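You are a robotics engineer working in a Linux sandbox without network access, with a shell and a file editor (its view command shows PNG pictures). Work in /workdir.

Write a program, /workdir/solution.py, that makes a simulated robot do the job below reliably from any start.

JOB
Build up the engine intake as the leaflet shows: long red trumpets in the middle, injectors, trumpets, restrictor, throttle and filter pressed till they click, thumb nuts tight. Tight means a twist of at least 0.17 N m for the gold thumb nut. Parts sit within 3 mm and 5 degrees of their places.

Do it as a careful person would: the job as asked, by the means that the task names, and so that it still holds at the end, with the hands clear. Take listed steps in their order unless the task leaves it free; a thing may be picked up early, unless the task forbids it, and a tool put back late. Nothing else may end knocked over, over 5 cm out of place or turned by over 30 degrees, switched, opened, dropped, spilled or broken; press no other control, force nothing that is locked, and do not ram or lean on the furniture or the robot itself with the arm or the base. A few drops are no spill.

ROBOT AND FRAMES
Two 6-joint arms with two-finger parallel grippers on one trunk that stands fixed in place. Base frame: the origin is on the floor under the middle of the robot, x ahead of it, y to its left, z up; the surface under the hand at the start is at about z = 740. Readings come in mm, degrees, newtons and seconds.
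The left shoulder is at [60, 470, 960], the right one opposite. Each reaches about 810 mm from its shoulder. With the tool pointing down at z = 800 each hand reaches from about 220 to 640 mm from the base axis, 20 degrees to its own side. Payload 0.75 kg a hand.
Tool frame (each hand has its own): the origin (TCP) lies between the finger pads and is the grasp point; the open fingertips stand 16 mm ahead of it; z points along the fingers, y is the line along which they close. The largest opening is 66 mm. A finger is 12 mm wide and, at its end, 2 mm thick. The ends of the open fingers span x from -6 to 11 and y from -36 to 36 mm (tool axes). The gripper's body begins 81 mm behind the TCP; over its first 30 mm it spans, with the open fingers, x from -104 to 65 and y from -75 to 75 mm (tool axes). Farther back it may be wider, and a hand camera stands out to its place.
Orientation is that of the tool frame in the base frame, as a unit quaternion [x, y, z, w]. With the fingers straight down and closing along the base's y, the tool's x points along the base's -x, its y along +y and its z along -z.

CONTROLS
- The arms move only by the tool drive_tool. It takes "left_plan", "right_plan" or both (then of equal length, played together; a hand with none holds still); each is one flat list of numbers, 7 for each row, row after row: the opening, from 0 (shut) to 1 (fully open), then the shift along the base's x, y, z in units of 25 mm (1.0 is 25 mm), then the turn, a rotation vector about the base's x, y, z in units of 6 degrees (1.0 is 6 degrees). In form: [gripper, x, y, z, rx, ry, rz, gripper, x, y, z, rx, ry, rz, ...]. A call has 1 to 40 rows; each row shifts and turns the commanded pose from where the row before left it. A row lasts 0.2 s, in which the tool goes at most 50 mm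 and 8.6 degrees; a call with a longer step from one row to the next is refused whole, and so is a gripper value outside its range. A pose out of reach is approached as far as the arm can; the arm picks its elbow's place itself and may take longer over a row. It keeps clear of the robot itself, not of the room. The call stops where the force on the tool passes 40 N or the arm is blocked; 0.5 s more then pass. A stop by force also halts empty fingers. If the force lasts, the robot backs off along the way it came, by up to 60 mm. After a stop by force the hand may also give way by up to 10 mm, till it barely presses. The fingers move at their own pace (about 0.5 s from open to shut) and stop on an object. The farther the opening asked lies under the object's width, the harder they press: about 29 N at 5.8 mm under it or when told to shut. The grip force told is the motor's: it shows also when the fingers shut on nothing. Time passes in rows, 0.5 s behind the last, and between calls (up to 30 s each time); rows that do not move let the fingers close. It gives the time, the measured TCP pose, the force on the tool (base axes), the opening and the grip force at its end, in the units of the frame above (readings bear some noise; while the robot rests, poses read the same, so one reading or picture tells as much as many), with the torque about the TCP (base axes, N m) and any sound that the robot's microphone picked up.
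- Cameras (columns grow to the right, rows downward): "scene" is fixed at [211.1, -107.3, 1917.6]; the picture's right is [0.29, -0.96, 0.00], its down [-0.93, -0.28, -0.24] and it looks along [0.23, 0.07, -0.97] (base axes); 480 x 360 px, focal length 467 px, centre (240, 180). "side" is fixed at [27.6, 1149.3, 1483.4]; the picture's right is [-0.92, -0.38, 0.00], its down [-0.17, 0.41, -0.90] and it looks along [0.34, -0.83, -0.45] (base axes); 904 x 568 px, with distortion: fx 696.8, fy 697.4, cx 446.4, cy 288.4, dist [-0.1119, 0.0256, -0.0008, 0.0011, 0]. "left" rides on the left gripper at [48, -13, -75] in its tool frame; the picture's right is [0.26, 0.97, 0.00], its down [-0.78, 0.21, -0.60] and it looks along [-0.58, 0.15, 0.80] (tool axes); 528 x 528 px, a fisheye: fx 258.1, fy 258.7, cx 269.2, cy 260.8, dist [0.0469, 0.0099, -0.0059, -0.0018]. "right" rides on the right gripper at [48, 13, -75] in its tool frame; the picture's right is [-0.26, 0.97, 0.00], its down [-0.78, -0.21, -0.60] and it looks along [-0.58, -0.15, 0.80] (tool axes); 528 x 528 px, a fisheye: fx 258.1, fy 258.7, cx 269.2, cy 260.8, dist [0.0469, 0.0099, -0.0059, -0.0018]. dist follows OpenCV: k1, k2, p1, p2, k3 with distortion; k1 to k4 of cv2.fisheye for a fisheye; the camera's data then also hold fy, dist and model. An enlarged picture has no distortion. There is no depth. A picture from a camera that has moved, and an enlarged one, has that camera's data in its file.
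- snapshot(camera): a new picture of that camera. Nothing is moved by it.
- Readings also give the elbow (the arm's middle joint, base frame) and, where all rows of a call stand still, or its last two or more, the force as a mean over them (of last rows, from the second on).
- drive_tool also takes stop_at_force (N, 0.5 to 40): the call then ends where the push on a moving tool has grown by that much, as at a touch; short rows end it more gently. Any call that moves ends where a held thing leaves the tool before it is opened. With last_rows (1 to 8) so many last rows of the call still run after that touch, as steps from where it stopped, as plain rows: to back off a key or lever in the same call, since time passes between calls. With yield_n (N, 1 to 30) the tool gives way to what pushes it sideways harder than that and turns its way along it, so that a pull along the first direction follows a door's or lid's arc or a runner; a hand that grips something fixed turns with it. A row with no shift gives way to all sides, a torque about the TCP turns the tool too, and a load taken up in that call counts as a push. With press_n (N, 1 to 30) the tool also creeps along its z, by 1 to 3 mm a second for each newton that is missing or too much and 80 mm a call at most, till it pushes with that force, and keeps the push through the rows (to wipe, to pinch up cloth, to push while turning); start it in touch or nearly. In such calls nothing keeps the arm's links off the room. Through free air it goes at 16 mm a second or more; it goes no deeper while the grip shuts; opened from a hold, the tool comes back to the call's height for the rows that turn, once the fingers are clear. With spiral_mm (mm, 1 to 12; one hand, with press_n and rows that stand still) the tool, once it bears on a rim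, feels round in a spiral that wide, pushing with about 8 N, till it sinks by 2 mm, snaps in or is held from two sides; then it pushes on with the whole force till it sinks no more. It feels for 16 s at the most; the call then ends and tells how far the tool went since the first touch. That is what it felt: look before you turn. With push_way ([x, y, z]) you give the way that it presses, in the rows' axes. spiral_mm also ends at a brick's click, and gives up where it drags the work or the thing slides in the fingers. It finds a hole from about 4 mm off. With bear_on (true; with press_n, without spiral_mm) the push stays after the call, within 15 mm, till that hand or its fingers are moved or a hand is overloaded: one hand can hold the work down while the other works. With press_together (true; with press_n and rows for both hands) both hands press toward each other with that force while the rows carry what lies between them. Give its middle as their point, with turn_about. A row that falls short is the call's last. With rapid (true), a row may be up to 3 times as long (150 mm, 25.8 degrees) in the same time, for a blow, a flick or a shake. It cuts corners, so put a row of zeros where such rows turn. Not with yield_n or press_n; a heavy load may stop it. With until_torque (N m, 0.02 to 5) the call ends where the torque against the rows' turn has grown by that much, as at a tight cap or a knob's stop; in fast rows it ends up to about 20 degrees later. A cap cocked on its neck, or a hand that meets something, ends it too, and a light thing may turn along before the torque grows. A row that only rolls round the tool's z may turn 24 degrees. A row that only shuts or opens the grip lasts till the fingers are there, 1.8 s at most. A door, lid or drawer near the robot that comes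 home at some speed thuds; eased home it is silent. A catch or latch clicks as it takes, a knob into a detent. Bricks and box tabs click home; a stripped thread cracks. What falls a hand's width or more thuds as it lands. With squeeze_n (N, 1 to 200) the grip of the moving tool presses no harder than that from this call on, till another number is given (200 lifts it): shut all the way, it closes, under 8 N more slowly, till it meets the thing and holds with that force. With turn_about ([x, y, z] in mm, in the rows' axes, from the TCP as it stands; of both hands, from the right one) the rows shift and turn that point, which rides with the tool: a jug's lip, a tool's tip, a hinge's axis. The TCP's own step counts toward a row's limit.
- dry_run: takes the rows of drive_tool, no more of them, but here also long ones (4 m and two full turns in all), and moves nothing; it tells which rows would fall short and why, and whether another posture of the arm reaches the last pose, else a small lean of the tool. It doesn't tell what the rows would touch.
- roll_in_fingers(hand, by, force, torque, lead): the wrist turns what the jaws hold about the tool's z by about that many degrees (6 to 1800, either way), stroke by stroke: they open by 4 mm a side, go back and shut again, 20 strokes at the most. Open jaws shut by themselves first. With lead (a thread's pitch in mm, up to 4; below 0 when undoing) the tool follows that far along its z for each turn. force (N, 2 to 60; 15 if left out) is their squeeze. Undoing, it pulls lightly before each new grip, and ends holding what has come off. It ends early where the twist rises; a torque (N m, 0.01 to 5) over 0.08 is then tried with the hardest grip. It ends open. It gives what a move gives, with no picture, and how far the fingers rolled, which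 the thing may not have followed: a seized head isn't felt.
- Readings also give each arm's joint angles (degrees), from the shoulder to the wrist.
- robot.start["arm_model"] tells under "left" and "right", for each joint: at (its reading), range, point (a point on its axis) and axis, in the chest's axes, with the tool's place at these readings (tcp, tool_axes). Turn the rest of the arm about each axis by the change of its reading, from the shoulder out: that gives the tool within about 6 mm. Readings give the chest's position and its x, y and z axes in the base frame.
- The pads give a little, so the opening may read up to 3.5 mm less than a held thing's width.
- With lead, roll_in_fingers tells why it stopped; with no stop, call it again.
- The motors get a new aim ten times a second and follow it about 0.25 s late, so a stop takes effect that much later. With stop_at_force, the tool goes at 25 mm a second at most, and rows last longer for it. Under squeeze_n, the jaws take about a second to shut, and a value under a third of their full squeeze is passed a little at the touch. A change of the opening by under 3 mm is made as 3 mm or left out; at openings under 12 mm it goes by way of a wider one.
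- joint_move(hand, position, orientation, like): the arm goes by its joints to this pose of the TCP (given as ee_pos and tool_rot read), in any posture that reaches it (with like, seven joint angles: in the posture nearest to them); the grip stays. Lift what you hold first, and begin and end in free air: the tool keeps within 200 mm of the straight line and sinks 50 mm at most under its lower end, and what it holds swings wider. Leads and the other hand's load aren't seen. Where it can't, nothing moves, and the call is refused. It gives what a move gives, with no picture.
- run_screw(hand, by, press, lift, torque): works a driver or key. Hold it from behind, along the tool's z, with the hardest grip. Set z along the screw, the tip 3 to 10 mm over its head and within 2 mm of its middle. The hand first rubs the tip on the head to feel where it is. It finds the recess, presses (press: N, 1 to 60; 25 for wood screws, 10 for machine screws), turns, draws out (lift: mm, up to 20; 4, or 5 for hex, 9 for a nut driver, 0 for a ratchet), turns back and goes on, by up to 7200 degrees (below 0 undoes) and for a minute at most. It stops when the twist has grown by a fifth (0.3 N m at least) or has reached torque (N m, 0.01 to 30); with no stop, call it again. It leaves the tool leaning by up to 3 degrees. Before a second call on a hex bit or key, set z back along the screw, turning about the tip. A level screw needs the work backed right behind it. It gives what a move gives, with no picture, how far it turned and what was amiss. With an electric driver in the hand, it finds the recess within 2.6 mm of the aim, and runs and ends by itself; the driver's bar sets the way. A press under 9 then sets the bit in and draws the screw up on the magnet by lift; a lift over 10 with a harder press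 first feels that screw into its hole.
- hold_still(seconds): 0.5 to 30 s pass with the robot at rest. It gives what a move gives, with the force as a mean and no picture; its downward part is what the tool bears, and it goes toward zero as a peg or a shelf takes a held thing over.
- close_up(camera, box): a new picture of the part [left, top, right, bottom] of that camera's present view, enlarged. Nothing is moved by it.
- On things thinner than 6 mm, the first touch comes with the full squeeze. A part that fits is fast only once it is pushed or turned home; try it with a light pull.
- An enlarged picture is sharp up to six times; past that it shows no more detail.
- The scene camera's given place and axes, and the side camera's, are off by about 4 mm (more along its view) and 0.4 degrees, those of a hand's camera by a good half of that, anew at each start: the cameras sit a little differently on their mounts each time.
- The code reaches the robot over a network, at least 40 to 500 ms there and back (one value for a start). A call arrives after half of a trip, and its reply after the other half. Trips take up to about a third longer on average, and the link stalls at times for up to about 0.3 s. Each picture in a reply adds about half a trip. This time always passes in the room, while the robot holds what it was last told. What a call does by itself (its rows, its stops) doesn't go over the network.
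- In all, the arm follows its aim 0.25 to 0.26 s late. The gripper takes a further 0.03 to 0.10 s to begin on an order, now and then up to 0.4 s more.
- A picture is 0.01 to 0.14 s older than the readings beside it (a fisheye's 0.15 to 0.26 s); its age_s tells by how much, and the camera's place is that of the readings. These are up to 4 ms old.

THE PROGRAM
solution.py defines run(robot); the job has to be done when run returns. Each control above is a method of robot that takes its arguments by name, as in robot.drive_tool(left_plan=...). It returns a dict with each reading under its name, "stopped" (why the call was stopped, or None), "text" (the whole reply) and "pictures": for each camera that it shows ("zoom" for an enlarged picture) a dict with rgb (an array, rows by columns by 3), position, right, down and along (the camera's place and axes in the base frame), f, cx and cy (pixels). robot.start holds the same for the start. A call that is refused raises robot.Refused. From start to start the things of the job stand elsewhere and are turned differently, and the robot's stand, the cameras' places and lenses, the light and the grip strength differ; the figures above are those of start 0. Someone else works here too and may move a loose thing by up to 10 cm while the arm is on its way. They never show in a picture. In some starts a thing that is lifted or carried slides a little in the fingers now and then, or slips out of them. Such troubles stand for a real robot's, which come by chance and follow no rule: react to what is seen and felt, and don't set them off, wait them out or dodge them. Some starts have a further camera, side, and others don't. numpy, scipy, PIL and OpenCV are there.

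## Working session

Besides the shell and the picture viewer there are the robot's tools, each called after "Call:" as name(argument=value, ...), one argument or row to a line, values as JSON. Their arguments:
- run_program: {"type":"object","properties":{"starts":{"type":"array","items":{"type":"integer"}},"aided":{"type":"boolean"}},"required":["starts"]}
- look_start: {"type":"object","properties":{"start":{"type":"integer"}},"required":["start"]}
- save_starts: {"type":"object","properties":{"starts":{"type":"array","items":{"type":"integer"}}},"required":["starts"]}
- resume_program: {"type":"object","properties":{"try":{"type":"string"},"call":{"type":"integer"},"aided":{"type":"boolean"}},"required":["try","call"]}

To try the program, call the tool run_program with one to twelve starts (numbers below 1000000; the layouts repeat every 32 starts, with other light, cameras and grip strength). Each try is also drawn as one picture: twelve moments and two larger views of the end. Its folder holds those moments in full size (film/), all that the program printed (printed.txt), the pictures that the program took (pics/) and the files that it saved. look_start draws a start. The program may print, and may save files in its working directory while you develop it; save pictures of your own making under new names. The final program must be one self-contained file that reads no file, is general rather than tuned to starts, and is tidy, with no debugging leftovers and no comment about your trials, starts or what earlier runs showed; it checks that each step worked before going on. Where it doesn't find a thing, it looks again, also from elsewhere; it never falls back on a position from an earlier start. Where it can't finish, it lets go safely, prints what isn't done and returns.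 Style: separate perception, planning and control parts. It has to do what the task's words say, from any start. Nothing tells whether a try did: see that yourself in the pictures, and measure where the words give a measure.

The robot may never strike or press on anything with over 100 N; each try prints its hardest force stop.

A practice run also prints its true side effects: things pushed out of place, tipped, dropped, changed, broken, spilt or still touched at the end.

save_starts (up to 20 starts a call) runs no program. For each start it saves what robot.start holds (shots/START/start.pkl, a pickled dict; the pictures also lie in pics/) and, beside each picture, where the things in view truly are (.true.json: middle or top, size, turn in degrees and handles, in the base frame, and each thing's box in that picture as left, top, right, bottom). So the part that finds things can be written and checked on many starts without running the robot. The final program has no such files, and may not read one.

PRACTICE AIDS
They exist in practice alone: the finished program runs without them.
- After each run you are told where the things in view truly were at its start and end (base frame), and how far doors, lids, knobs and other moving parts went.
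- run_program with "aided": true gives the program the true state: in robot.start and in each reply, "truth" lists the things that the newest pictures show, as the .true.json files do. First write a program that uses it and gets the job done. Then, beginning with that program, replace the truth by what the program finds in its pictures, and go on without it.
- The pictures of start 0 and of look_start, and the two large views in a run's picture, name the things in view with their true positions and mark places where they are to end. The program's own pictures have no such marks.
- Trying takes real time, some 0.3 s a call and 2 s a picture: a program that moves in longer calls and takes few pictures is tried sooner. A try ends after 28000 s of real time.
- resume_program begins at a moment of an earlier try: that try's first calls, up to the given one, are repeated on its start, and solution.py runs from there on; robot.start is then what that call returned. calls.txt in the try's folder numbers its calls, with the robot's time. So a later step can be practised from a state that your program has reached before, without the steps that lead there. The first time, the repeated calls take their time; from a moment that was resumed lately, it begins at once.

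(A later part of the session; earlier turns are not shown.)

```bash
cd /workdir; cat src/cc_robot.py src/d_vision.py src/e_survey.py
```

```text
# ======================================================================================
# The robot's build
# ======================================================================================
UPPER_ARM, ELBOW_OFFSET, FOREARM, WRIST_TO_TCP = 305.94, 11.31 * DEG, 300.0, 199.7
FULL_OPENING = 66.0
PINCH = np.array([2.0, 0.0, 10.0])   # the point between the fingertips that holds a thing


def tool_pose(q):
    """The tool's pose, seen from the shoulder, at the six joint angles."""
    waist = rot_z(q[0])
    forearm = waist @ rot_y(q[1] + q[2])
    R = forearm @ rot_z(q[3]) @ rot_y(q[4]) @ rot_z(q[5])
    return pose(R, (waist @ rot_y(q[1] + ELBOW_OFFSET))[:, 2] * UPPER_ARM + forearm[:, 2] * FOREARM + R[:, 2] * WRIST_TO_TCP)


def joint_angles(T):
    """The joint angles for a tool pose seen from the shoulder; the arm is straight if that is too far."""
    wrist = T[:3, 3] - T[:3, 2] * WRIST_TO_TCP
    bend = np.arccos(np.clip((wrist @ wrist - UPPER_ARM ** 2 - FOREARM ** 2) / (2 * UPPER_ARM * FOREARM), -1, 1))
    waist = np.arctan2(wrist[1], wrist[0])
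    pitch = np.arctan2(np.hypot(*wrist[:2]), wrist[2]) - np.arctan2(FOREARM * np.sin(bend), UPPER_ARM + FOREARM * np.cos(bend))
    M = (rot_z(waist) @ rot_y(pitch + bend)).T @ T[:3, :3]
    return np.array([waist, pitch - ELBOW_OFFSET, bend + ELBOW_OFFSET, np.arctan2(M[1, 2], M[0, 2]),
                     np.arccos(np.clip(M[2, 2], -1, 1)), np.arctan2(M[2, 1], -M[2, 0])])


def hand_pose(point, heading, lean):
    """The pose of a tool that pinches at a point with level jaws, leaning by `lean` from straight
    down so that the fingers point toward `heading`."""
    R = rot_z(heading) @ rot_y(np.pi - lean)
    return pose(R, point - R @ PINCH)


def heading_of(T):
    return np.arctan2(-T[0, 1], T[1, 1])


def lean_of(T):
    return np.arctan2(-T[2, 0], -T[2, 2])


def finger_section(back):
    """A finger's extent in x, and in y from its pad, `back` mm behind its tip."""
    return (np.interp(back, (0, 68, 88), (-3.5, -29, -21)), np.interp(back, (0, 68, 88), (7.5, 27, 21)),
            0.1 * back, min(2 + 0.5 * back, 28))


def fingers(T, opening):
    """The two fingers of a tool at T as a body."""
    corners = np.array([(x, y + opening / 2, 16.0 - back) for back in (0, 52, 68, 88)
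                        for x in finger_section(back)[:2] for y in finger_section(back)[2:]])
    return Body([Hull(corners), Hull(corners * (1, -1, 1))], T)


def hand_balls(opening, camera):
    """Balls (x, y, z, radius) in the tool frame that cover the hand."""
    balls = []
    for back in (1, 3, 5.5, 8.5, 12, 16, 21, 27, 34, 42, 52, 64, 78):
        x0, x1, y0, y1 = finger_section(back)
        r = (y1 - y0) / 2
        for x in np.linspace(x0 + 0.8 * r, x1 - 0.8 * r, 5):
            balls += [(x, side * (opening / 2 + y0 + r), 16 - back, r) for side in (-1, 1)]
    balls += [(x, y, -87, 16) for x in (-8, 8) for y in np.linspace(-64, 64, 11)]
    balls += [(x, 0, z, 30) for x, z in ((-12, -115), (-5, -145), (0, -175), (0, -205))]
    balls += [(x, y, z, 17) for x, z in ((-50, -122), (-72, -120), (-95, -110), (-98, -122)) for y in (-9, 9)]
    return np.array(balls + [(*(camera + (4.6, 0, -6.4)), 14), (32, camera[1], -85, 8)])
# ======================================================================================
# Perception: pictures and the fitting of shapes to their edges
# ======================================================================================
class View:
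    """A picture with its lens; T is the camera's pose."""

    def __init__(self, rgb, T, focal, centre, fisheye=None):
        self.rgb, self.T, self.fisheye = rgb, T, fisheye
        self.focal, self.centre = np.array(focal, float), np.array(centre, float)
        self.size = np.array(rgb.shape[1::-1])
        self._slopes, self._fields = None, {}

    @classmethod
    def of(cls, picture):
        """The view of a picture as the robot gives it."""
        axes = Rotation.from_matrix(np.c_[picture["right"], picture["down"], picture["along"]]).as_matrix()
        fisheye = np.array(picture["dist"]) if picture.get("model") == "fisheye" else None
        centre = np.array([picture["cx"], picture["cy"]]) - (0.5 if fisheye is None else 0.0)
        return cls(picture["rgb"], pose(axes, picture["position"]), (picture["f"], picture.get("fy", picture["f"])), centre, fisheye)

    def shrunk(self, factor):
        size = np.round(self.size * factor).astype(int)
        scale = size / self.size
        return View(cv2.resize(self.rgb, tuple(size), interpolation=cv2.INTER_AREA), self.T, self.focal * scale,
                    (self.centre + 0.5) * scale - 0.5, self.fisheye)

    def matrix(self):
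        return np.array([[self.focal[0], 0, self.centre[0]], [0, self.focal[1], self.centre[1]], [0, 0, 1]])

    def pixels(self, P):
        """Where points in the camera's frame show."""
        if self.fisheye is None:
            return P[..., :2] / np.maximum(P[..., 2:], 1e-3) * self.focal + self.centre
        r = length(P[..., :2]) + 1e-9
        angle = np.minimum(np.arctan2(r, P[..., 2]), 1.4)
        bent = angle * np.polyval(np.r_[self.fisheye[::-1], 1], angle ** 2)
        return P[..., :2] * (bent / r)[..., None] * self.focal + self.centre

    def project(self, points):
        return self.pixels(apply(inv(self.T), points))

    def contains(self, uv, margin=5):
        inside = ((uv > margin) & (uv < self.size - 1 - margin)).all(-1)
        if self.fisheye is not None:
            inside &= length((uv - self.centre) / self.focal) < 1.11
        return inside

    def slopes(self):
        """The gradient of the light along u and along v, and the gain that makes it a contrast."""
        if self._slopes is None:
            light = cv2.GaussianBlur(((self.rgb.astype(np.float32) + 6) / 128) ** 2.2, (0, 0), 0.8)
            level = cv2.GaussianBlur(light.mean(2), (0, 0), 3.0)[..., None]
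            grey = light.mean(2, keepdims=True)
            light = grey + 1.4 * (light - grey)
            self._slopes = [cv2.Scharr(light, cv2.CV_32F, 1 - k, k) / 32 for k in (0, 1)] + [58 * level ** -0.7]
        return self._slopes

    def field(self, blur):
        """Edge strength (0 to 1) times exp(2i * the direction of the edge's normal)."""
        if 0 not in self._fields:
            du, dv, gain = self.slopes()
            du, dv = du * gain, dv * gain
            uu, vv, uv = (du * du).mean(2), (dv * dv).mean(2), (du * dv).mean(2)
            self._fields[0] = np.dstack([uu - vv, 2 * uv]) / (uu + vv + EDGE_CONTRAST ** 2)[..., None]
        if blur not in self._fields:
            self._fields[blur] = cv2.GaussianBlur(self._fields[0], (0, 0), blur)
        return self._fields[blur].view(np.complex64)[..., 0]


EDGE_CONTRAST = 3.0
SIGHT_STEPS = np.r_[0.8, 1.6, np.arange(2.5, 30, 1.6), np.arange(30, 200, 3.0)]


def unhidden(points, eye, bodies):
    """Which points can be seen from the eye."""
    rays = eye - points
    far = length(rays)
    way = points[:, None] + (rays / far[:, None])[:, None] * np.minimum(SIGHT_STEPS, far[:, None] - 5)[..., None]
    seen = np.ones(len(points), bool)
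    for body in bodies:
        if seen.any():
            seen[seen] = body.distance(way[seen], 0.0).min(1) > -0.25
    return seen


class Fit:
    """A shape fitted to a picture. T is its pose, support the share of its edges that lie on
    edges of the picture, and info the inverse covariance of T in the frame of the search."""

    def __init__(self, T, support=0.0, count=0, info=np.zeros((6, 6)), twist=np.zeros(6)):
        self.T, self.support, self.count, self.info, self.twist = T, support, count, info, twist


class EdgeFitter:
    """Finds the pose of solids near a guess. The pose may differ from the guess by a twist in
    the frame `pivot`, with the standard deviations `sigma`."""

    def __init__(self, view, solids, guess, sigma, pivot=None, hiders=(), riders=(), step=None, keep=None):
        self.view, self.solids, self.guess, self.sigma = view, solids, guess, np.maximum(sigma, 1e-6)
        self.pivot = guess if pivot is None else pivot
        self.hiders, self.riders, self.keep = list(hiders), riders, keep
        self.step = step or 3.5 * length(view.T[:3, 3] - guess[:3, 3]) / view.focal[0]

    def pose_at(self, twist):
        return self.pivot @ nudge(twist) @ inv(self.pivot) @ self.guess

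    def sample(self, twist):
        """Picks the edge points that show at this twist; tells whether there are enough."""
        T, eye = self.pose_at(twist), self.view.T[:3, 3]
        found = [e for solid in self.solids for e in solid.edges(apply(inv(T), eye), self.step)]
        points, tangents = (np.vstack(part) for part in zip(*found))
        world = apply(T, points)
        shown = self.view.contains(self.view.project(world))
        if self.keep is not None:
            shown &= self.keep(world)
        carried = [Body(body.solids, T @ inv(self.guess) @ body.T) for body in self.riders]
        shown[shown] = unhidden(world[shown], eye, self.hiders + [Body(self.solids, T)] + carried)
        self.points, self.tangents = points[shown], tangents[shown]
        return len(self.points) >= 8

    def image(self, twist):
        """The pixels of the edge points, their normals, and the pixels' change per sigma."""
        to_camera = inv(self.view.T)
        local = apply(inv(self.pivot) @ self.guess, self.points)
        at = lambda t, P: self.view.pixels(apply(to_camera @ self.pivot @ nudge(t), P))
        uv = at(twist, local)
        along = at(twist, local + 0.1 * self.tangents @ (inv(self.pivot) @ self.guess)[:3, :3].T) - uv
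        normals = np.c_[along[:, 1], -along[:, 0]] / (length(along)[:, None] + 1e-9)
        change = np.stack([(at(twist + 1e-3 * s, local) - uv) * 1e3 for s in np.diag(self.sigma)], -1)
        return uv, normals, change

    def candidates(self, twist, reach, blur, count):
        """The best-scoring twists on a grid; reach is in pixels, or None for the whole prior."""
        uv, normals, change = self.image(twist)
        thin = np.linspace(0, len(uv) - 1, min(len(uv), 260)).astype(int)
        uv, normals, change = uv[thin], normals[thin], change[thin]
        across = np.einsum("nk,nkj->nj", normals, change)
        ways = np.linalg.svd(across, full_matrices=False)[2]
        gains = ((across @ ways.T) ** 4).mean(0) ** 0.25
        spans = 2.6 * gains if reach is None else np.minimum(2.6 * gains, reach)
        while np.prod(2 * np.floor(spans / (1.4 * blur) + 0.4) + 1) > 16000:
            blur = round(blur * 1.25, 1)
        ticks = [np.arange(-n, n + 1) * 1.4 * blur / g for n, g in zip(np.floor(spans / (1.4 * blur) + 0.4), gains + 1e-9)]
        grid = np.stack(np.meshgrid(*ticks), -1).reshape(-1, 6) @ ways
        grid = grid[length(grid + twist / self.sigma) < max(3.4, length(twist / self.sigma) + 0.1)]
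        u, v = (np.clip((uv[:, k] + 0.5 + grid @ change[:, k].T).astype(int), 0, self.view.size[k] - 1) for k in (0, 1))
        turn = ((normals[:, 0] - 1j * normals[:, 1]) ** 2).astype(np.complex64)
        score = (self.view.field(blur)[v, u] @ turn).real / len(uv)
        score *= np.exp(-0.012 * ((grid + twist / self.sigma) ** 2).sum(1))
        best = []
        for _ in range(count):
            k = score.argmax()
            if np.isfinite(score[k]):
                best.append(twist + grid[k] * self.sigma)
                score[length((grid - grid[k]) @ ways.T * gains) < 2.5 * blur] = -np.inf
        return best, blur

    def offsets(self, uv, normals, window):
        """For each point the distance along its normal to the likeliest edge, and its weight."""
        t = np.arange(-2.5 * window - 1, 2.5 * window + 1.01, 0.5)
        where = (uv[:, None] + t[:, None] * normals[:, None]).astype(np.float32)
        du, dv, gain = (cv2.remap(s, where, None, cv2.INTER_CUBIC) for s in self.view.slopes())
        across = length(du * normals[:, None, :1] + dv * normals[:, None, 1:]) / np.sqrt(3)
        along = length(du * normals[:, None, 1:] - dv * normals[:, None, :1]) / np.sqrt(3)
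        middle = across[:, 1:-1]
        peak = (middle >= across[:, :-2]) & (middle > across[:, 2:]) & (middle > 1.8 * along[:, 1:-1])
        contrast = np.abs(middle * gain[:, 1:-1])
        strength = peak * contrast ** 2 / (contrast ** 2 + EDGE_CONTRAST ** 2)
        k = (strength * contrast ** 0.3 * np.exp(-0.5 * (t[1:-1] / window) ** 2)).argmax(1)
        rows = np.arange(len(uv))
        a, b, c = (across[rows, k + j] for j in range(3))
        return t[k + 1] + 0.25 * np.clip((a - c) / np.minimum(a - 2 * b + c, -1e-6), -1, 1), strength[rows, k]

    def polish(self, twist, windows):
        for window in windows:
            uv, normals, change = self.image(twist)
            gap, strength = self.offsets(uv, normals, window)
            J = np.einsum("nk,nkj->nj", normals, change)
            now, move = twist / self.sigma, np.zeros(6)
            for _ in range(3):
                miss = gap - J @ move
                weight = strength / (1 + (miss / (0.6 * window)) ** 2) ** 2
                weight *= min(0.5, 120 / len(uv)) / window ** 2
                info = J.T @ (weight[:, None] * J)
                move = np.linalg.solve(info + np.eye(6), J.T @ (weight * gap) - now)
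            twist = twist + move * self.sigma
        support = np.mean(strength * np.exp(-0.5 * (miss / 0.8) ** 2))
        return Fit(self.pose_at(twist), support, len(uv), info / np.outer(self.sigma, self.sigma), twist)

    def run(self, tries=4):
        if not self.sample(np.zeros(6)):
            return Fit(self.guess)
        merit = lambda fit: fit.support * np.exp(-0.012 * length(fit.twist / self.sigma) ** 2)
        starts, first_blur = self.candidates(np.zeros(6), None, 1.5, tries)
        fits = []
        for twist in starts:
            blur = first_blur
            if not self.sample(twist):
                continue
            while blur > 1.5:
                (twist,), blur = self.candidates(twist, 1.3 * blur, max(1.5, round(blur / 2, 1)), 1)
            fits.append(self.polish(twist, (2.0, 1.5, 1.0)))
        if not fits or not self.sample(max(fits, key=merit).twist):
            return Fit(self.guess)
        best = self.polish(max(fits, key=merit).twist, (1.0,))
        if tries > 1:
            _, ways = np.linalg.eigh(best.info * np.outer(self.sigma, self.sigma))
            across = np.einsum("nk,nkj->nj", *self.image(best.twist)[1:])
            for way in ways.T:
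                size = 4.0 / (np.abs(across @ way).max() + 1e-9)
                for step in (-size, size) if size < 2.5 else ():
                    best = max(best, self.polish(best.twist + step * way * self.sigma, (2.0, 1.5, 1.0)), key=merit)
        return self.polish(best.twist, (1.0, 0.8)) if self.sample(best.twist) else Fit(self.guess)


def best_turn(view, thing, hiders):
    """The pose of a thing with a round body, turned about its axis to where its other solids fit best."""
    body, *details = thing.solids
    scores = []
    for turn in np.arange(-180, 180, 4) * DEG:
        fitter = EdgeFitter(view, details, thing.T @ upright(0, 0, 0, turn), np.zeros(6), hiders=[Body([body], thing.T), *hiders], step=1.0)
        if fitter.sample(np.zeros(6)):
            uv, normals, _ = fitter.image(np.zeros(6))
            u, v = np.round(uv).astype(int).T
            scores.append(((view.field(1.5)[v, u] @ (normals[:, 0] - 1j * normals[:, 1]) ** 2).real / np.sqrt(len(uv)), turn))
    return thing.T @ upright(0, 0, 0, max(scores, default=(0, 0))[1])


# ======================================================================================
# Perception: the table as the scene camera shows it
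# ======================================================================================
WORK_AREA = np.array([[200.0, -600.0], [820.0, 600.0]])
LOOKING_DOWN = np.array([[0.0, -1.0, 0.0], [-1.0, 0.0, 0.0], [0.0, 0.0, -1.0]])


def painted(rgb, paint):
    """Which pixels have a hue in the given range and at least the given saturation."""
    hue, saturation, _ = cv2.split(cv2.cvtColor(rgb.astype(np.float32) / 255, cv2.COLOR_RGB2HSV))
    return ((hue - paint[0]) % 360 <= paint[1] - paint[0]) & (saturation >= paint[2])


def plan_view(tiles, mm_per_pixel=0.8):
    """Joins enlarged pictures of one camera into a picture that looks straight down."""
    T = pose(LOOKING_DOWN, tiles[0].T[:3, 3])
    focal = (T[2, 3] - TABLE_Z) / mm_per_pixel
    spanned = apply(inv(T), [(*corner, TABLE_Z + z) for corner in WORK_AREA for z in (0, 80)])
    spanned = spanned[:, :2] / spanned[:, 2:] * focal
    width, height = np.ptp(spanned, axis=0).astype(int) // 2 * 2
    view = View(np.zeros((height, width, 3), np.uint8), T, (focal, focal), -spanned.min(0))
    for tile in tiles:
        warp = tile.matrix() @ tile.T[:3, :3].T @ LOOKING_DOWN @ np.linalg.inv(view.matrix())
        warped = lambda image, how: cv2.warpPerspective(image, warp, (width, height), flags=how | cv2.WARP_INVERSE_MAP)
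        inside = warped(np.pad(np.ones(tile.size[::-1] - 4, np.uint8), 2), cv2.INTER_NEAREST) > 0
        view.rgb[inside] = warped(tile.rgb, cv2.INTER_CUBIC)[inside]
    return view


def bounding_corners(body):
    boxes = [np.array(list(itertools.product(*zip(s.low, s.high)))) for s in body.solids]
    return [apply(body.T, s.corners if isinstance(s, Hull) else box) for s, box in zip(body.solids, boxes)]


class Survey:
    """Finds things that stand on the table in a picture that looks straight down."""

    def __init__(self, view):
        self.view = view
        self.field = view.field(2.0)[::2, ::2]
        self.colours = cv2.GaussianBlur(view.rgb, (0, 0), 0.8)[::2, ::2]
        red, green, blue = cv2.split(cv2.GaussianBlur(view.rgb, (0, 0), 1.2).astype(np.float32) + 1)
        greenness = (2 * green - red - blue) / (red + green + blue)
        self.greenness = greenness / np.median(greenness[green > 1])
        top = cv2.morphologyEx(np.uint8(self.greenness[::2, ::2] > 0.6), cv2.MORPH_OPEN, np.ones((9, 9), np.uint8))
        outline = max(cv2.findContours(top, cv2.RETR_EXTERNAL, cv2.CHAIN_APPROX_SIMPLE)[0], key=cv2.contourArea)
        self.table = cv2.fillConvexPoly(np.zeros_like(top), cv2.convexHull(outline), 1)

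    def on_table(self, cell, height=0.0):
        """The point at a height above the table that shows in a cell."""
        ray = LOOKING_DOWN @ np.r_[(2 * np.array(cell) - self.view.centre) / self.view.focal, 1]
        return self.view.T[:3, 3] + ray * (self.view.T[2, 3] - TABLE_Z - height)

    def table_top(self):
        corners = np.array([self.on_table(cell)[:2] for cell in cv2.convexHull(cv2.findNonZero(self.table))[:, 0]])
        return Slab(corners[ConvexHull(corners).vertices], -1000, 3000)

    def clear_of(self, bodies):
        """Which cells show the table and none of the bodies."""
        clear = self.table.copy()
        for body in bodies:
            for corners in bounding_corners(body):
                cv2.fillConvexPoly(clear, cv2.convexHull((self.view.project(corners) / 2).astype(np.int32)), 0)
        return clear

    def stencil(self, kind, yaw):
        """The edges of the kind's face, as they would show in the field, and the area within them."""
        below = upright(*self.view.T[:2, 3], TABLE_Z, yaw)
        points, tangents = (np.vstack(a) for a in zip(*[e for s in kind.solids for e in s.edges(1000 * UP, 1.4)]))
        level = np.abs(points[:, 2] - kind.face) < 1
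        cells = np.round((self.view.project(apply(below, points[level])) - self.view.centre) / 2).astype(int)
        along = tangents[level] @ below[:3, :3].T @ LOOKING_DOWN
        half = np.abs(cells).max(0)
        edges, area = np.zeros(2 * half[::-1] + 1, np.complex64), np.zeros(2 * half[::-1] + 1, np.float32)
        np.add.at(edges, tuple((cells + half).T[::-1]), (along[:, 1] - 1j * along[:, 0]) ** 2 / len(cells))
        cv2.fillConvexPoly(area, cv2.convexHull((cells + half).astype(np.int32)), 1)
        return edges, area / area.sum()

    def guesses(self, kind, known, most):
        """The poses at which the kind's face fits best."""
        slide = lambda image, stencil: cv2.filter2D(np.float32(image), -1, np.float32(stencil), borderType=cv2.BORDER_CONSTANT)
        yaws = np.arange(-90, 90, 3) * DEG if kind.period == np.pi else np.arange(-8, 9, 2) * DEG if kind is JIG else [0.0]
        colour = None if kind.paint is None else painted(self.colours, kind.paint)
        scores = []
        for yaw in yaws:
            edges, area = self.stencil(kind, yaw)
            score = slide(self.field.real, edges.real) + slide(self.field.imag, edges.imag)
            scores.append(score if colour is None else score * np.minimum(slide(colour, area) * 3, 1))
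        score, turn = np.max(scores, 0) * self.clear_of(known), np.argmax(scores, 0)
        for _ in range(most):
            row, column = np.unravel_index(score.argmax(), score.shape)
            if score[row, column] < 0.08:
                break
            yield upright(*self.on_table((column, row), kind.face)[:2], TABLE_Z, yaws[turn[row, column]])
            cv2.circle(score, (int(column), int(row)), int(kind.high[0]), 0, -1)

    def find(self, kind, known, count):
        """Up to `count` things of a kind that are not among the known ones."""
        sigma = spread((2, 2, 0.5), (0, 0, 1.5 if kind.high[1] > 100 else 0))
        fits = [EdgeFitter(self.view, kind.solids, guess, sigma, hiders=known).run(1)
                for guess in self.guesses(kind, known, count + 3)]
        fits.sort(key=lambda fit: -fit.support)
        self.trace = [round(float(f.support), 2) for f in fits]
        found = [Thing(kind, fit.T) for fit in fits[:count] if fit.support > 0.3]
        return [Thing(kind, best_turn(self.view, thing, [])) for thing in found] if kind is THROTTLE else found

    def find_leaflet(self, jig):
        """The leaflet is fitted to the border of the green table top, so that its print doesn't count."""
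        grey = np.clip((self.greenness - 0.45) * 400, 0, 120) + 60
        view = View(np.dstack([grey] * 3).astype(np.uint8), self.view.T, self.view.focal, self.view.centre)
        shown = lambda points: (points[:, 0] < WORK_AREA[1, 0] - 10) & (points[:, 2] < TABLE_Z + 150)
        fit = EdgeFitter(view, LEAFLET.solids, jig.T @ pose(p=(150, 0, 0)), spread((35, 35, 0.5), (0, 0, 7)), keep=shown).run(6)
        self.trace = [round(float(fit.support), 2)]
        return Thing(LEAFLET, fit.T)
```

```bash
cd /workdir; cat src/f_plan.py
```

```text
# ======================================================================================
# Planning
# ======================================================================================
LONGEST_REACH = 594.0
LEANS, FAN = np.arange(10, 56, 5) * DEG, np.arange(-90, 91, 10) * DEG
PICK_LIFT, RELAY_COST, LONGEST_STROKE = 40.0, 6.0, 150 * DEG
JOINT_RANGE = np.array([[-100, -60, 30, -115, 16, -165], [100, 67, 150, 115, 120, 165]]) * DEG


class Grip:
    """How a kind is held: the height of the pinch on it, its width there, and the headings of
    the tool in its frame (any if None)."""

    def __init__(self, height, width, headings=None, slack=12.0):
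        self.height, self.width = height, width
        self.headings = None if headings is None else np.array(headings) * DEG
        self.opening = min(width + slack, FULL_OPENING)


GRIPS = {
    INJECTOR: Grip(33, 16, (-6, 0, 6)),
    PILLAR: Grip(40, 18),
    RAIL: Grip(12, 22, (-90, 90)),
    NUT: Grip(11.5, 23),
    SHORT: Grip(31, 52),
    LONG: Grip(45, 52),
    COVER: Grip(74.5, 46, range(-180, 180, 10)),
    RESTRICTOR: Grip(56, 43),
    THROTTLE: Grip(25, 45, [*range(40, 141, 10), *range(-140, -39, 10)]),
    FILTER: Grip(58, 48),
}


def ease(arm, T):
    """How far the joints stay from the ends of their useful range at a pose; negative if beyond."""
    q = arm.calibration.joints(T)
    return np.minimum(q - JOINT_RANGE[0], JOINT_RANGE[1] - q).min()


def clearance(balls, poses, bodies, within):
    """For each pose, the least gap between balls that ride with it and the table or the bodies."""
    poses = np.reshape(poses, (-1, 4, 4))
    centres = balls[:, :3] @ poses[:, :3, :3].transpose(0, 2, 1) + poses[:, None, :3, 3]
    gaps = centres[..., 2] - TABLE_Z + 2.0
    low, high = centres.min((0, 1)), centres.max((0, 1))
    reach = within + balls[:, 3].max()
    for body in bodies:
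        corners = np.vstack(bounding_corners(body))
        if (corners.min(0) - reach < high).all() and (corners.max(0) + reach > low).all():
            gaps = np.minimum(gaps, body.distance(centres, reach))
    return np.minimum((gaps - balls[:, 3]).min(1), within)


def load_balls(kind, in_tool):
    """Balls in the tool frame that mark the bottom and the top of a held thing."""
    grid = np.stack(np.meshgrid(*[np.linspace(a, b, int((b - a) / 14) + 2) for a, b in zip(kind.low[:2], kind.high[:2])],
                                [0, kind.height / 2]), -1).reshape(-1, 3)
    if not kind.period:
        grid[:, :2] /= np.maximum(length(grid[:, :2]) / kind.high[0], 1)[:, None]
    return np.c_[apply(in_tool, grid), np.zeros(len(grid))]


def natural_heading(arm, point):
    return np.arctan2(*(point - arm.shoulder)[1::-1])


def stance_costs(arm, point, headings, lean, grip, obstacles, lift):
    """What it costs to pinch at a point from each heading and to rise from there by `lift`: infinite
    if it can't be done, otherwise low where the arm is at ease and the hand has room."""
    poses = [hand_pose(point, heading, lean) for heading in headings]
    eases = np.array([min(ease(arm, T), ease(arm, shifted(T, lift * UP))) for T in poses])
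    costs = np.full(len(poses), np.inf)
    possible = np.flatnonzero(eases > 0)
    if len(possible):
        balls = hand_balls(grip.opening, arm.mount[:3, 3])
        balls[:, 3] += np.interp(-balls[:, 2], (-10, 70), (0, 4))
        column = [shifted(poses[k], rise * UP) for k in possible for rise in (0, 12, 25, 45)]
        room = clearance(balls, column, obstacles, 6.0).reshape(-1, 4).min(1)
        askew = wrap(np.asarray(headings)[possible] - natural_heading(arm, point))
        costs[possible] = np.where(room > 0, (6 - room) ** 2 / 6 + 3 * np.exp(-eases[possible] / (6 * DEG))
                                   + (askew / (60 * DEG)) ** 2 + ((lean - 22 * DEG) / (22 * DEG)) ** 2, np.inf)
    return costs


class Transfer:
    """How an arm takes a thing to a goal: the tool's poses at both ends, and the cost."""

    def __init__(self, cost=np.inf, arm=None, thing=None, pick=None, place=None):
        self.cost, self.arm, self.thing, self.pick, self.place = cost, arm, thing, pick, place
        self.goal = None if thing is None else place @ inv(pick) @ thing.T


class Planner:
    """Plans transfers among things that stand still."""

    def __init__(self, arms, things, table):
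        self.arms, self.things, self.table, self.known = arms, things, table, {}

    def stances(self, arm, thing, T, lift):
        """The pinch point on a thing at T, the headings to try, and their costs for each lean."""
        key = (arm.name, thing.kind.name, T.tobytes())
            grip, obstacles = GRIPS[thing.kind], [other for other in self.things if other is not thing]
            point = apply(T, (0, 0, grip.height))
            headings = natural_heading(arm, point) + FAN if grip.headings is None else yaw_of(T) + grip.headings
            costs = np.array([stance_costs(arm, point, headings, lean, grip, obstacles, lift) for lean in LEANS])
            self.known[key] = point, headings, costs

    def transfer(self, arm, thing, goal, lift, moved=None):
        """The best way for this arm to take a thing (from the pose `moved`, if given) to a goal, which
        it has to enter from `lift` above."""
        source, here, picks = self.stances(arm, thing, thing.T if moved is None else moved, PICK_LIFT)
        best = Transfer()
        if np.isinf(picks).all():
            return best
        for turn in np.arange(0, 6.2, thing.kind.period or 7):
            target, there, places = self.stances(arm, thing, goal @ upright(0, 0, 0, turn), lift)
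            if thing.kind.period:
                costs = picks + places
                lean, a = np.unravel_index(costs.argmin(), costs.shape)
                b = a
            else:
                lean = (picks.min(1) + places.min(1)).argmin()
                a, b = picks[lean].argmin(), places[lean].argmin()
            cost = picks[lean, a] + places[lean, b]
            if cost < best.cost:
                best = Transfer(cost, arm, thing, hand_pose(source, here[a], LEANS[lean]), hand_pose(target, there[b], LEANS[lean]))
        return best

    def resting_places(self, thing, arms):
        """Free poses on the table for a thing, those first that are handy for both of the arms."""
        obstacles = [other for other in self.things if other is not thing]
        foot = load_balls(thing.kind, np.eye(4))[:, :3] + 8 * UP
        places = []
        for yaw in np.arange(0, thing.kind.period or 0.1, 15 * DEG if thing.kind.period == np.pi else 45 * DEG):
            poses = np.array([upright(x, y, TABLE_Z, yaw) for x in range(260, 560, 30) for y in range(-390, 391, 30)])
            points = foot @ poses[0, :3, :3].T + poses[:, None, :3, 3]
            room = np.min([body.distance(points, 45.0).min(1) for body in obstacles], 0)
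            within = -self.table.distance(points).max(1)
            handy = sum(((length(poses[:, :2, 3] - arm.shoulder[:2]) - 500) / 130) ** 4 for arm in arms)
            places += [(h + ((45 - r) / 20) ** 2, T) for h, r, w, T in zip(handy, room, within, poses) if r > 14 and w > 15]
        return [T for _, T in sorted(places, key=lambda place: place[0])]

    def relay(self, thing, goal, lift):
        """The first leg of the best way to a goal on which the thing is set down once; it bears the whole cost."""
        easiest = lambda T, rise: min(self.arms, key=lambda arm: self.stances(arm, thing, T, rise)[2].min())
        first, second = easiest(thing.T, PICK_LIFT), easiest(goal, lift)
        best, tried = Transfer(), []
        for T in self.resting_places(thing, (first, second)):
            if len(tried) >= (3 if np.isfinite(best.cost) else 25):
                break
            if all(length(twist_of(inv(T) @ other) / spread(55, 10)) > 1 for other in tried):
                tried.append(T)
                leg = self.transfer(first, thing, T, PICK_LIFT)
                if leg.cost < best.cost:
                    leg.cost += RELAY_COST + self.transfer(second, thing, goal, lift, T).cost
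                    best = min(best, leg, key=lambda t: t.cost)
        return best

    def next_move(self, candidates, goal, lift):
        """The cheapest transfer that brings one of the candidates to the goal, or on its way there."""
        cheapest = lambda transfers: min(transfers, key=lambda t: t.cost)
        direct = cheapest(self.transfer(arm, thing, goal, lift) for thing in candidates for arm in self.arms)
        if direct.cost < RELAY_COST + 3 or candidates[0].kind is INJECTOR:
            return direct
        handiest = min(candidates, key=lambda t: min(self.stances(arm, t, t.T, PICK_LIFT)[2].min() for arm in self.arms))
        return cheapest([direct, self.relay(handiest, goal, lift)])


def polar(arm, T):
    """A pose as the wrist's distance, bearing and height from the shoulder, the heading against that
    bearing, and the lean."""
    wrist = T[:3, 3] - T[:3, 2] * WRIST_TO_TCP - arm.shoulder
    bearing = np.arctan2(wrist[1], wrist[0])
    return np.array([length(wrist[:2]), bearing, wrist[2], wrap(heading_of(T) - bearing), lean_of(T)])


def from_polar(arm, numbers):
    distance, bearing, height, heading, lean = numbers
    distance = min(distance, np.sqrt(LONGEST_REACH ** 2 - height ** 2))
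    R = rot_z(bearing + heading) @ rot_y(np.pi - lean)
    return pose(R, arm.shoulder + (distance * np.cos(bearing), distance * np.sin(bearing), height) + R[:, 2] * WRIST_TO_TCP)


def unfolded(arm, numbers):
    """The pose for polar numbers, with the lean lessened as far as needed to keep the wrist bent."""
    numbers = np.array(numbers)
    while True:
        T = from_polar(arm, numbers)
        q = arm.calibration.joints(T)
        if numbers[4] < 0 or (q[4] > JOINT_RANGE[0, 4] - 2 * DEG and abs(q[3]) < JOINT_RANGE[1, 3] + 5 * DEG):
            return T
        numbers[4] -= 1 * DEG


def sweep(arm, A, B, step, turn_step):
    """Poses from A (left out) to B on a way that swings about the shoulder."""
    a, b = polar(arm, A), polar(arm, B)
    way = [unfolded(arm, a + (b - a) * t) for t in np.linspace(0, 1, 9)]
    count = int(np.ceil(sum(max(length(Q[:3, 3] - P[:3, 3]) / step, length(rotvec(Q[:3, :3] @ P[:3, :3].T)) / turn_step)
                            for P, Q in zip(way, way[1:]))))
    return [unfolded(arm, a + (b - a) * k / count) for k in range(1, count)] + [B]


def plan_route(arm, goal, balls, obstacles):
    """The corners of a way to the goal: up, across above everything, and down."""
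    start, best = arm.tool, (-np.inf, None)
    raised = lambda T, z: unfolded(arm, polar(arm, shifted(T, (z - T[2, 3]) * UP)))
    at_ends = min(clearance(balls, [start, goal], obstacles, 20.0).min() - 1.0, 15.0)
    top = max(start[2, 3], goal[2, 3])
    for corners in [[goal]] + [[raised(start, z), raised(goal, z), goal] for z in np.arange(top, top + 240, 25)]:
        rooms = [clearance(balls, sweep(arm, A, B, 12.0, 5 * DEG), obstacles, 20.0).min() for A, B in zip([start] + corners, corners)]
        needs = [15.0] if len(corners) == 1 else [min(at_ends, 3.0), 15.0, min(at_ends, 3.0)]
        spare = min(room - need for room, need in zip(rooms, needs))
        if spare >= 0:
            return corners
        best = max(best, (spare, corners), key=lambda entry: entry[0])
    return best[1]


def plan_strokes(arms, nut, obstacles):
    """The arm, the lean and the first and last heading for the best strokes that screw a nut down."""
    grip, options = GRIPS[NUT], []
    point = apply(nut, (0, 0, grip.height))
    for arm in arms:
        headings = natural_heading(arm, point) + np.arange(90, -91, -5) * DEG
        for lean in np.arange(0, 51, 5) * DEG:
            free = np.isfinite(stance_costs(arm, point, headings, lean, grip, obstacles, 14))
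            ends = np.flatnonzero(np.diff(np.r_[0, free, 0])).reshape(-1, 2)
            options += [(min(headings[a] - headings[b - 1], LONGEST_STROKE) - lean, arm, lean, headings[a], headings[b - 1]) for a, b in ends]
    _, arm, lean, first, last = max(options, key=lambda option: option[0])
    spare = max(first - last - LONGEST_STROKE, 0) / 2
    return arm, lean, first - spare, last + spare
```

```bash
cd /workdir; cat src/g_arm.py src/h_job.py
```

```text
# ======================================================================================
# Control: one arm
# ======================================================================================
ROW_SHIFT, ROW_TURN = 42.0, 7.5 * DEG
PIXELS_PER_MM = 4.5
STIFFNESS = np.array([68, 265, 240, 58, 100, 18]) * 1000.0   # N mm per radian


class Calibration:
    """Where an arm's tool and camera truly are at a reading. The numbers are the offsets of the six
    joints, the shift of the shoulder and the twist of the camera on its mount."""

    SIGMA = np.r_[np.full(6, 2.5 * DEG), 8.0, 8.0, 3.0, spread(2.5, 0.3)]
    NOISE = spread(0.35, 0.1)

    def __init__(self, shoulder, mount):
        self.shoulder, self.mount = shoulder, mount
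        self.numbers, self.sightings = np.zeros(15), []

    def tool(self, q, numbers=None):
        numbers = self.numbers if numbers is None else numbers
        return shifted(tool_pose(q + numbers[:6]), self.shoulder + numbers[6:9])

    def camera(self, q, numbers=None):
        numbers = self.numbers if numbers is None else numbers
        return self.tool(q, numbers) @ self.mount @ nudge(numbers[9:])

    def joints(self, T):
        return joint_angles(shifted(T, -self.shoulder - self.numbers[6:9])) - self.numbers[:6]

    def learn(self, q, fit, true_pose):
        """Takes in a fit, made about the tool at the reading q, of a thing whose pose is known."""
        pivot = self.tool(q)
        covariance = np.linalg.inv(fit.info + np.diag(spread(30, 15) ** -2)) + np.diag(self.NOISE ** 2)
        seen = inv(self.camera(q)) @ fit.T @ inv(true_pose) @ pivot
        self.sightings = self.sightings[-39:] + [(q, inv(pivot), seen, np.linalg.inv(np.linalg.cholesky(covariance)))]
        misses = lambda n: np.array([w @ twist_of(back @ self.camera(at, n) @ T) for at, back, T, w in self.sightings])
        for _ in range(2):
            now = misses(self.numbers)
            trust = (1 + (now ** 2).mean(1, keepdims=True) / 6) ** -0.5
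            J = np.array([((misses(self.numbers + 1e-3 * s) - now) * trust).ravel() * 1e3 for s in np.diag(self.SIGMA)]).T
            self.numbers = self.numbers - self.SIGMA * np.linalg.solve(
                J.T @ J + np.eye(15), J.T @ (now * trust).ravel() + self.numbers / self.SIGMA)


def friction_lead(q, sense):
    """How far the command must lie from the joint angles q for them to stay there, after each joint
    has last moved in the given sense (-1 to 1). The shoulder's share grows with its load."""
    load = 6.3 * np.sin(q[1] + ELBOW_OFFSET) + 2.4 * np.sin(q[1] + q[2]) + 1.4
    band = np.array([0.07, 0.1 * load, 0.4, 0.08, 0.1, 0.08])
    return (band * sense - np.array([0, 0.155 * load, 0.37, 0, 0, 0])) * DEG


def jacobian(q):
    """How the pinch moves and the tool turns with each joint."""
    T = tool_pose(q)
    moved = [tool_pose(q + 1e-6 * e) for e in np.eye(6)]
    return np.array([np.r_[apply(M, PINCH) - apply(T, PINCH), rotvec(M[:3, :3] @ T[:3, :3].T)] for M in moved]).T * 1e6


class Arm:
    """Moves one arm along true poses, making up for its offsets and for the friction and the give of
    its joints. In free air the command is known from where the arm has got to; while the hand touches
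    something it is kept in `command`."""

    def __init__(self, robot, name):
        self.robot, self.name = robot, name
        self.take(robot.start)
        self.shoulder = np.add(robot.start["chest position"], robot.start["arm_model"][name]["point"][1]).round()
        self.mount = inv(self.read_pose) @ View.of(robot.start["pictures"][name]).T
        self.calibration = Calibration(self.shoulder, self.mount)
        self.sense, self.command = np.zeros(6), None
        self.aim_opening = FULL_OPENING
        self.load, self.in_tool = None, None
        self.sounds = []

    def take(self, reply):
        read = lambda key: np.array(reply[f"{self.name}_{key}"], float)
        self.read_pose = pose(Rotation.from_quat(read("tool_rot")).as_matrix(), read("ee_pos"))
        self.force, self.moment, self.opening = read("force"), read("moment"), float(read("opening"))
        self.reply = reply

    @property
    def q(self):
        return joint_angles(shifted(self.read_pose, -self.shoulder))

    @property
    def tool(self):
        return self.calibration.tool(self.q)

    def play(self, rows, **options):
        """Drives the rows; tells whether they all ran."""
        for first in range(0, len(rows), 40):
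            plan = [float(number) for row in rows[first:first + 40] for number in row]
            self.take(self.robot.drive_tool(**{f"{self.name}_plan": plan}, **options))
            self.sounds.append(str(self.reply.get("heard")))
            if self.reply["stopped"]:
                self.command = self.q if "now the measured one" in self.reply["stopped"] else None
                return False
        return True

    def still(self, count=1):
        return [[self.aim_opening / FULL_OPENING, 0, 0, 0, 0, 0, 0]] * count

    def send(self, commands, touching=False, rest=1, **options):
        """Takes the command through these joint angles, one to a row."""
        self.command = self.q + friction_lead(self.q, self.before) if self.command is None else self.command
        poses, rows = [tool_pose(q) for q in [self.command, *commands]], []
        for A, B in zip(poses, poses[1:]):
            shift, turn = B[:3, 3] - A[:3, 3], rotvec(B[:3, :3] @ A[:3, :3].T)
            parts = int(max(length(shift) / 49.5, length(turn) / (8.5 * DEG))) + 1
            rows += [[self.aim_opening / FULL_OPENING, *shift / (25 * parts), *turn / (6 * DEG * parts)]] * parts
        self.command = commands[-1] if touching else None
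        return self.play(rows + self.still(rest), **options)

    def go(self, joints, **options):
        """Takes the arm through these joint angles."""
        commands, self.before = [], self.sense
        for last, q in zip([self.q, *joints], joints):
            self.sense = np.clip(self.sense + (q - last) / (0.03 * DEG), -1, 1)
            commands.append(q + friction_lead(q, self.sense))
        return self.send(commands, **options)

    def follow(self, poses, opening=None, **options):
        """Goes through poses, one to a row."""
        self.aim_opening = self.aim_opening if opening is None else opening
        return self.go([self.calibration.joints(T) for T in poses], **options)

    def slide(self, goal, step=ROW_SHIFT, **options):
        """Goes straight to a pose."""
        return self.follow(between(self.tool, goal, step), **options)

    def push(self, force=(0, 0, 0), torque=(0, 0, 0), rows=3):
        """Bears on what the hand touches with a force (N) and a torque (N mm); with neither, it relaxes."""
        q, self.before = self.q, self.sense
        give = jacobian(q).T @ np.r_[force, torque] / STIFFNESS
        self.sense = np.clip(give / (0.5 * DEG), -1, 1)
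        start = q + friction_lead(q, self.before) if self.command is None else self.command
        goal = q + friction_lead(q, self.sense) + give
        return self.send([start + (goal - start) * k / rows for k in range(1, rows + 1)], touching=True, rest=2)

    def settle(self, goal, across=0.7, along=1.5, tries=6):
        """Corrects the pose until the pinch is within `across` of its goal sideways and within `along`
        in height. Joints whose error matters little are left alone, as they would have to cross
        their friction first."""
        stuck = np.zeros(6)
        for _ in range(tries):
            miss = apply(goal, PINCH) - apply(self.tool, PINCH)
            if length(miss[:2]) < across and abs(miss[2]) < along:
                return True
            q = self.q
            step = self.correction(goal, across, along)
            self.go([q + step + stuck * np.sign(step)])
            idle = (np.abs(self.q - q) < 0.3 * np.abs(step)) & (np.abs(step) > 0.04 * DEG)
            stuck = idle * np.array([0.03, 0.15, 0.1, 0.1, 0.1, 0.1]) * DEG
        return False

    def correction(self, goal, across, along):
        """The cheapest change of the joints toward a pose; it is dear to reverse the big ones."""
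        tool = self.tool
        scale = np.r_[across, across, along, np.full(3, 1.0 * DEG)] / 2
        gap = np.r_[apply(goal, PINCH) - apply(tool, PINCH), rotvec(goal[:3, :3] @ tool[:3, :3].T)] / scale
        J = jacobian(self.q + self.calibration.numbers[:6]) / scale[:, None]
        options = []
        for held in itertools.product((0, 1), (0, 1)):
            free = np.array([1, 1 - held[0], 1 - held[1], 1, 1, 1])
            step = np.linalg.solve((J * free).T @ (J * free) + np.eye(6) / (3 * DEG) ** 2, (J * free).T @ gap)
            reversed_ = (step * self.sense < 0) @ np.array([0, 5.0, 2.5, 0, 0, 0])
            options.append((((J @ step - gap) ** 2).sum() + reversed_ + 0.3 * free.sum(), step))
        return min(options, key=lambda option: option[0])[1]

    def set_jaws(self, opening, **options):
        self.aim_opening = opening
        self.play(self.still(), **options)

    def heard(self, sound):
        return any(sound in heard for heard in self.sounds)

    def look(self, around=None, radius=np.inf):
        """A picture from the hand, enlarged to a ball about a point if that is small, and the reading it belongs to."""
        whole = View.of(self.robot.start["pictures"][self.name])
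        whole.T = self.calibration.camera(self.q)
        distance = 1.0 if around is None else length(around - whole.T[:3, 3])
        half = max(whole.focal[0] * radius / distance, 44)
        if half > 170:
            view = View.of(self.robot.snapshot(camera=self.name)["pictures"][self.name])
        else:
            middle = np.clip(whole.project(around), half, whole.size - half)
            box = [float(v) for v in np.r_[middle - half, middle + half]]
            view = View.of(self.robot.close_up(camera=self.name, box=box)["pictures"]["zoom"])
            view = view.shrunk(min(1.0, PIXELS_PER_MM * distance / view.focal[0]))
        q = joint_angles(shifted(view.T @ inv(self.mount), -self.shoulder))
        view.T = self.calibration.camera(q)
        return view, q


# ======================================================================================
# The job
# ======================================================================================
LOOSE_KINDS = (RAIL, RACK, COVER, SHORT, LONG, RESTRICTOR, NUT, FILTER, THROTTLE, PILLAR)
# Where a hand looks at the jig from: x and y (toward its own side) from the jig, height, heading
# against the arm's own, and lean.
SIGHTING_STANCES = ((-130, 110, 215, 0, 15), (-170, 20, 200, 45, 30), (-60, 190, 190, -35, 35), (-150, 60, 185, 10, 38),
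                    (-110, 150, 240, -40, 5), (-190, 90, 180, 50, 8), (-70, 60, 200, 0, 28))


class Trouble(Exception):
    """Something that keeps the job from going on."""


class Job:
    def __init__(self, robot):
        self.robot = robot
        self.arms = [Arm(robot, name) for name in ("left", "right")]
        self.things, self.jig = [], None

    def others(self, *left_out):
        return [thing for thing in self.things if thing not in left_out]

    def travel(self, arm, goal, opening=None):
        balls = hand_balls(max(arm.opening, opening or 0), arm.mount[:3, 3])
        if arm.load:
            balls = np.vstack([balls, load_balls(arm.load.kind, arm.in_tool)])
        corners = plan_route(arm, goal, balls, self.others(arm.load))
        poses = []
        for A, B in zip([arm.tool] + corners, corners):
            if length(twist_of(inv(A) @ B) / spread(3, 1)) > 1 or B is goal:
                poses += sweep(arm, A, B, ROW_SHIFT, ROW_TURN) + [B]
        return arm.follow(poses[:-1], opening)

    def park(self, *arms):
        for arm in arms:
            if length(arm.tool[:3, 3] - self.parking(arm)[:3, 3]) > 40:
                self.travel(arm, self.parking(arm))

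    def make_room(self, arm):
        self.park(*[other for other in self.arms if other is not arm])

    def parking(self, arm):
        side = np.sign(arm.shoulder[1])
        return hand_pose(np.array([230, side * 680, 1080.0]), side * 45 * DEG, 10 * DEG)

    def scene_view(self):
        whole = View.of(self.robot.start["pictures"]["scene"])
        tile = whole.size / 3 + 2
        area = whole.project(np.array([(x, y, TABLE_Z) for x in np.arange(220, 800, 20) for y in np.arange(-540, 541, 20)], float))
        tiles = []
        for corner in itertools.product(*[np.linspace(0, size - side, 3) for size, side in zip(whole.size, tile)]):
            if ((area > corner) & (area < corner + tile)).all(1).any():
                box = [float(v) for v in (*corner, *(corner + tile))]
                tiles.append(View.of(self.robot.close_up(camera="scene", box=box)["pictures"]["zoom"]))
        return plan_view(tiles)

    def survey(self):
        self.park(*self.arms)
        survey = Survey(self.scene_view())
        self.table = survey.table_top()
        self.jig, = survey.find(JIG, [], 1)
        self.things = [self.jig, survey.find_leaflet(self.jig)]
        for kind in LOOSE_KINDS:
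            self.things += survey.find(kind, self.things, kind.count)
        rack = next(thing for thing in self.things if thing.kind is RACK)
        self.things += [Thing(INJECTOR, rack.T @ pose(p=(0, y, RACK_FLOOR_Z))) for y in RACK_SLOTS_Y]

    def sight_jig(self, arm, shift, turn_deg):
        view, q = arm.look()
        tool = arm.calibration.tool(q)
        hiders = [fingers(tool, arm.opening)] + self.others(self.jig)
        fit = EdgeFitter(view, JIG.solids, self.jig.T, spread(shift, turn_deg), pivot=tool, hiders=hiders, step=2.0).run(5)
        if fit.support > 0.35:
            arm.calibration.learn(q, fit, self.jig.T)
        return fit

    def calibrate(self, arm):
        side = np.sign(arm.shoulder[1])
        for x, y, z, heading, lean in SIGHTING_STANCES:
            point = apply(self.jig.T, (x, side * y, z))
            T = hand_pose(point, natural_heading(arm, point) + side * heading * DEG, lean * DEG)
            self.travel(arm, from_polar(arm, polar(arm, T)), FULL_OPENING)
            self.sight_jig(arm, *((8, 3) if len(arm.calibration.sightings) < 2 else (4, 1.5)))

    def inspect(self, arm, thing, sigma):
        """Fits a thing that the hand is above."""
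        kind = thing.kind
        view, q = arm.look(apply(thing.T, (0, 0, kind.height / 2)), length(kind.high - kind.low) / 2 + 2.5 * sigma[0])
        hiders = [fingers(arm.calibration.tool(q), arm.opening)] + self.others(thing)
        return EdgeFitter(view, kind.solids, thing.T, sigma, hiders=hiders).run()

    def check_load(self, arm):
        """Looks how the load lies in the fingers."""
        kind = arm.load.kind
        if arm.opening < GRIPS[kind].width - 6:
            raise Trouble(f"the {kind.name} is not in the fingers")
        view, q = arm.look(apply(arm.tool @ arm.in_tool, (0, 0, kind.height / 2)), length(kind.high - kind.low) / 2 + 6)
        tool = arm.calibration.tool(q)
        sigma = spread((2, 1, 2), (1.5, 3, 1.5))
        fit = EdgeFitter(view, kind.solids, tool @ arm.in_tool, sigma, pivot=tool @ pose(p=PINCH), hiders=[fingers(tool, arm.opening)]).run()
        arm.in_tool, arm.load.T = inv(tool) @ fit.T, fit.T

    def pick(self, move):
        arm, thing, kind = move.arm, move.thing, move.thing.kind
        self.make_room(arm)
        grasp = inv(thing.T) @ move.pick
        self.travel(arm, shifted(move.pick, PICK_LIFT * UP), GRIPS[kind].opening)
        turn = 5 if kind is NUT else 2 if kind.period else 0
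        fit = self.inspect(arm, thing, spread((4, 4, 2), (0.3, 0.3, turn)))
        if fit.support < 0.35:
            raise Trouble(f"the {kind.name} is not where it was")
        target = upright(*fit.T[:3, 3], yaw_of(fit.T if kind.period else thing.T)) @ grasp
        thing.T = upright(*fit.T[:3, 3], yaw_of(fit.T))
        arm.slide(shifted(target, 4 * UP), 15)
        arm.settle(target, 1.0, 1.2)
        arm.set_jaws(0, squeeze_n=200)
        arm.load, arm.in_tool = thing, inv(arm.tool) @ thing.T
        arm.slide(shifted(arm.tool, (PICK_LIFT + 5) * UP), 12)
        self.check_load(arm)

    def carrying_pose(self, arm, goal, heading):
        """The tool's pose that puts the load at a goal; a round load may be turned as the heading has it."""
        T = goal @ inv(arm.in_tool)
        period = arm.load.kind.period
        turn = wrap(heading - heading_of(T))
        turn = np.round(turn / period) * period if period else turn
        return goal @ upright(0, 0, 0, turn) @ inv(arm.in_tool)

    def hover(self, move, seat):
        """Brings the load to just above what takes it."""
        arm, heading = move.arm, heading_of(move.place)
        goal = self.jig.T @ seat.T
        self.travel(arm, shifted(self.carrying_pose(arm, goal, heading), (seat.depth + 15) * UP))
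        self.check_load(arm)
        self.sight_jig(arm, 2, 0.7)
        T = shifted(self.carrying_pose(arm, goal, heading), (seat.depth + 3) * UP)
        arm.slide(T, 8)
        arm.settle(T, 0.6, 1.5)

    def gap(self, arm, seat):
        """How far the load is above its seat."""
        return (arm.tool @ arm.in_tool)[2, 3] - (self.jig.T @ seat.T)[2, 3]

    def lower(self, arm, seat):
        """Lets the load down as far as it goes easily, giving way sideways."""
        R = arm.tool[:3, :3]
        while True:
            gap = self.gap(arm, seat)
            point = apply(arm.tool, PINCH) - min(gap + 4, 22) * UP
            arm.slide(pose(R, point - R @ PINCH), 5, touching=True)
            if not 2.5 < self.gap(arm, seat) < gap - 4:
                return

    def release(self, arm):
        thing = arm.load
        arm.push()
        thing.T = arm.tool @ arm.in_tool
        arm.set_jaws(GRIPS[thing.kind].opening)
        arm.load = None
        arm.slide(shifted(arm.tool, PICK_LIFT * UP), 12)
```

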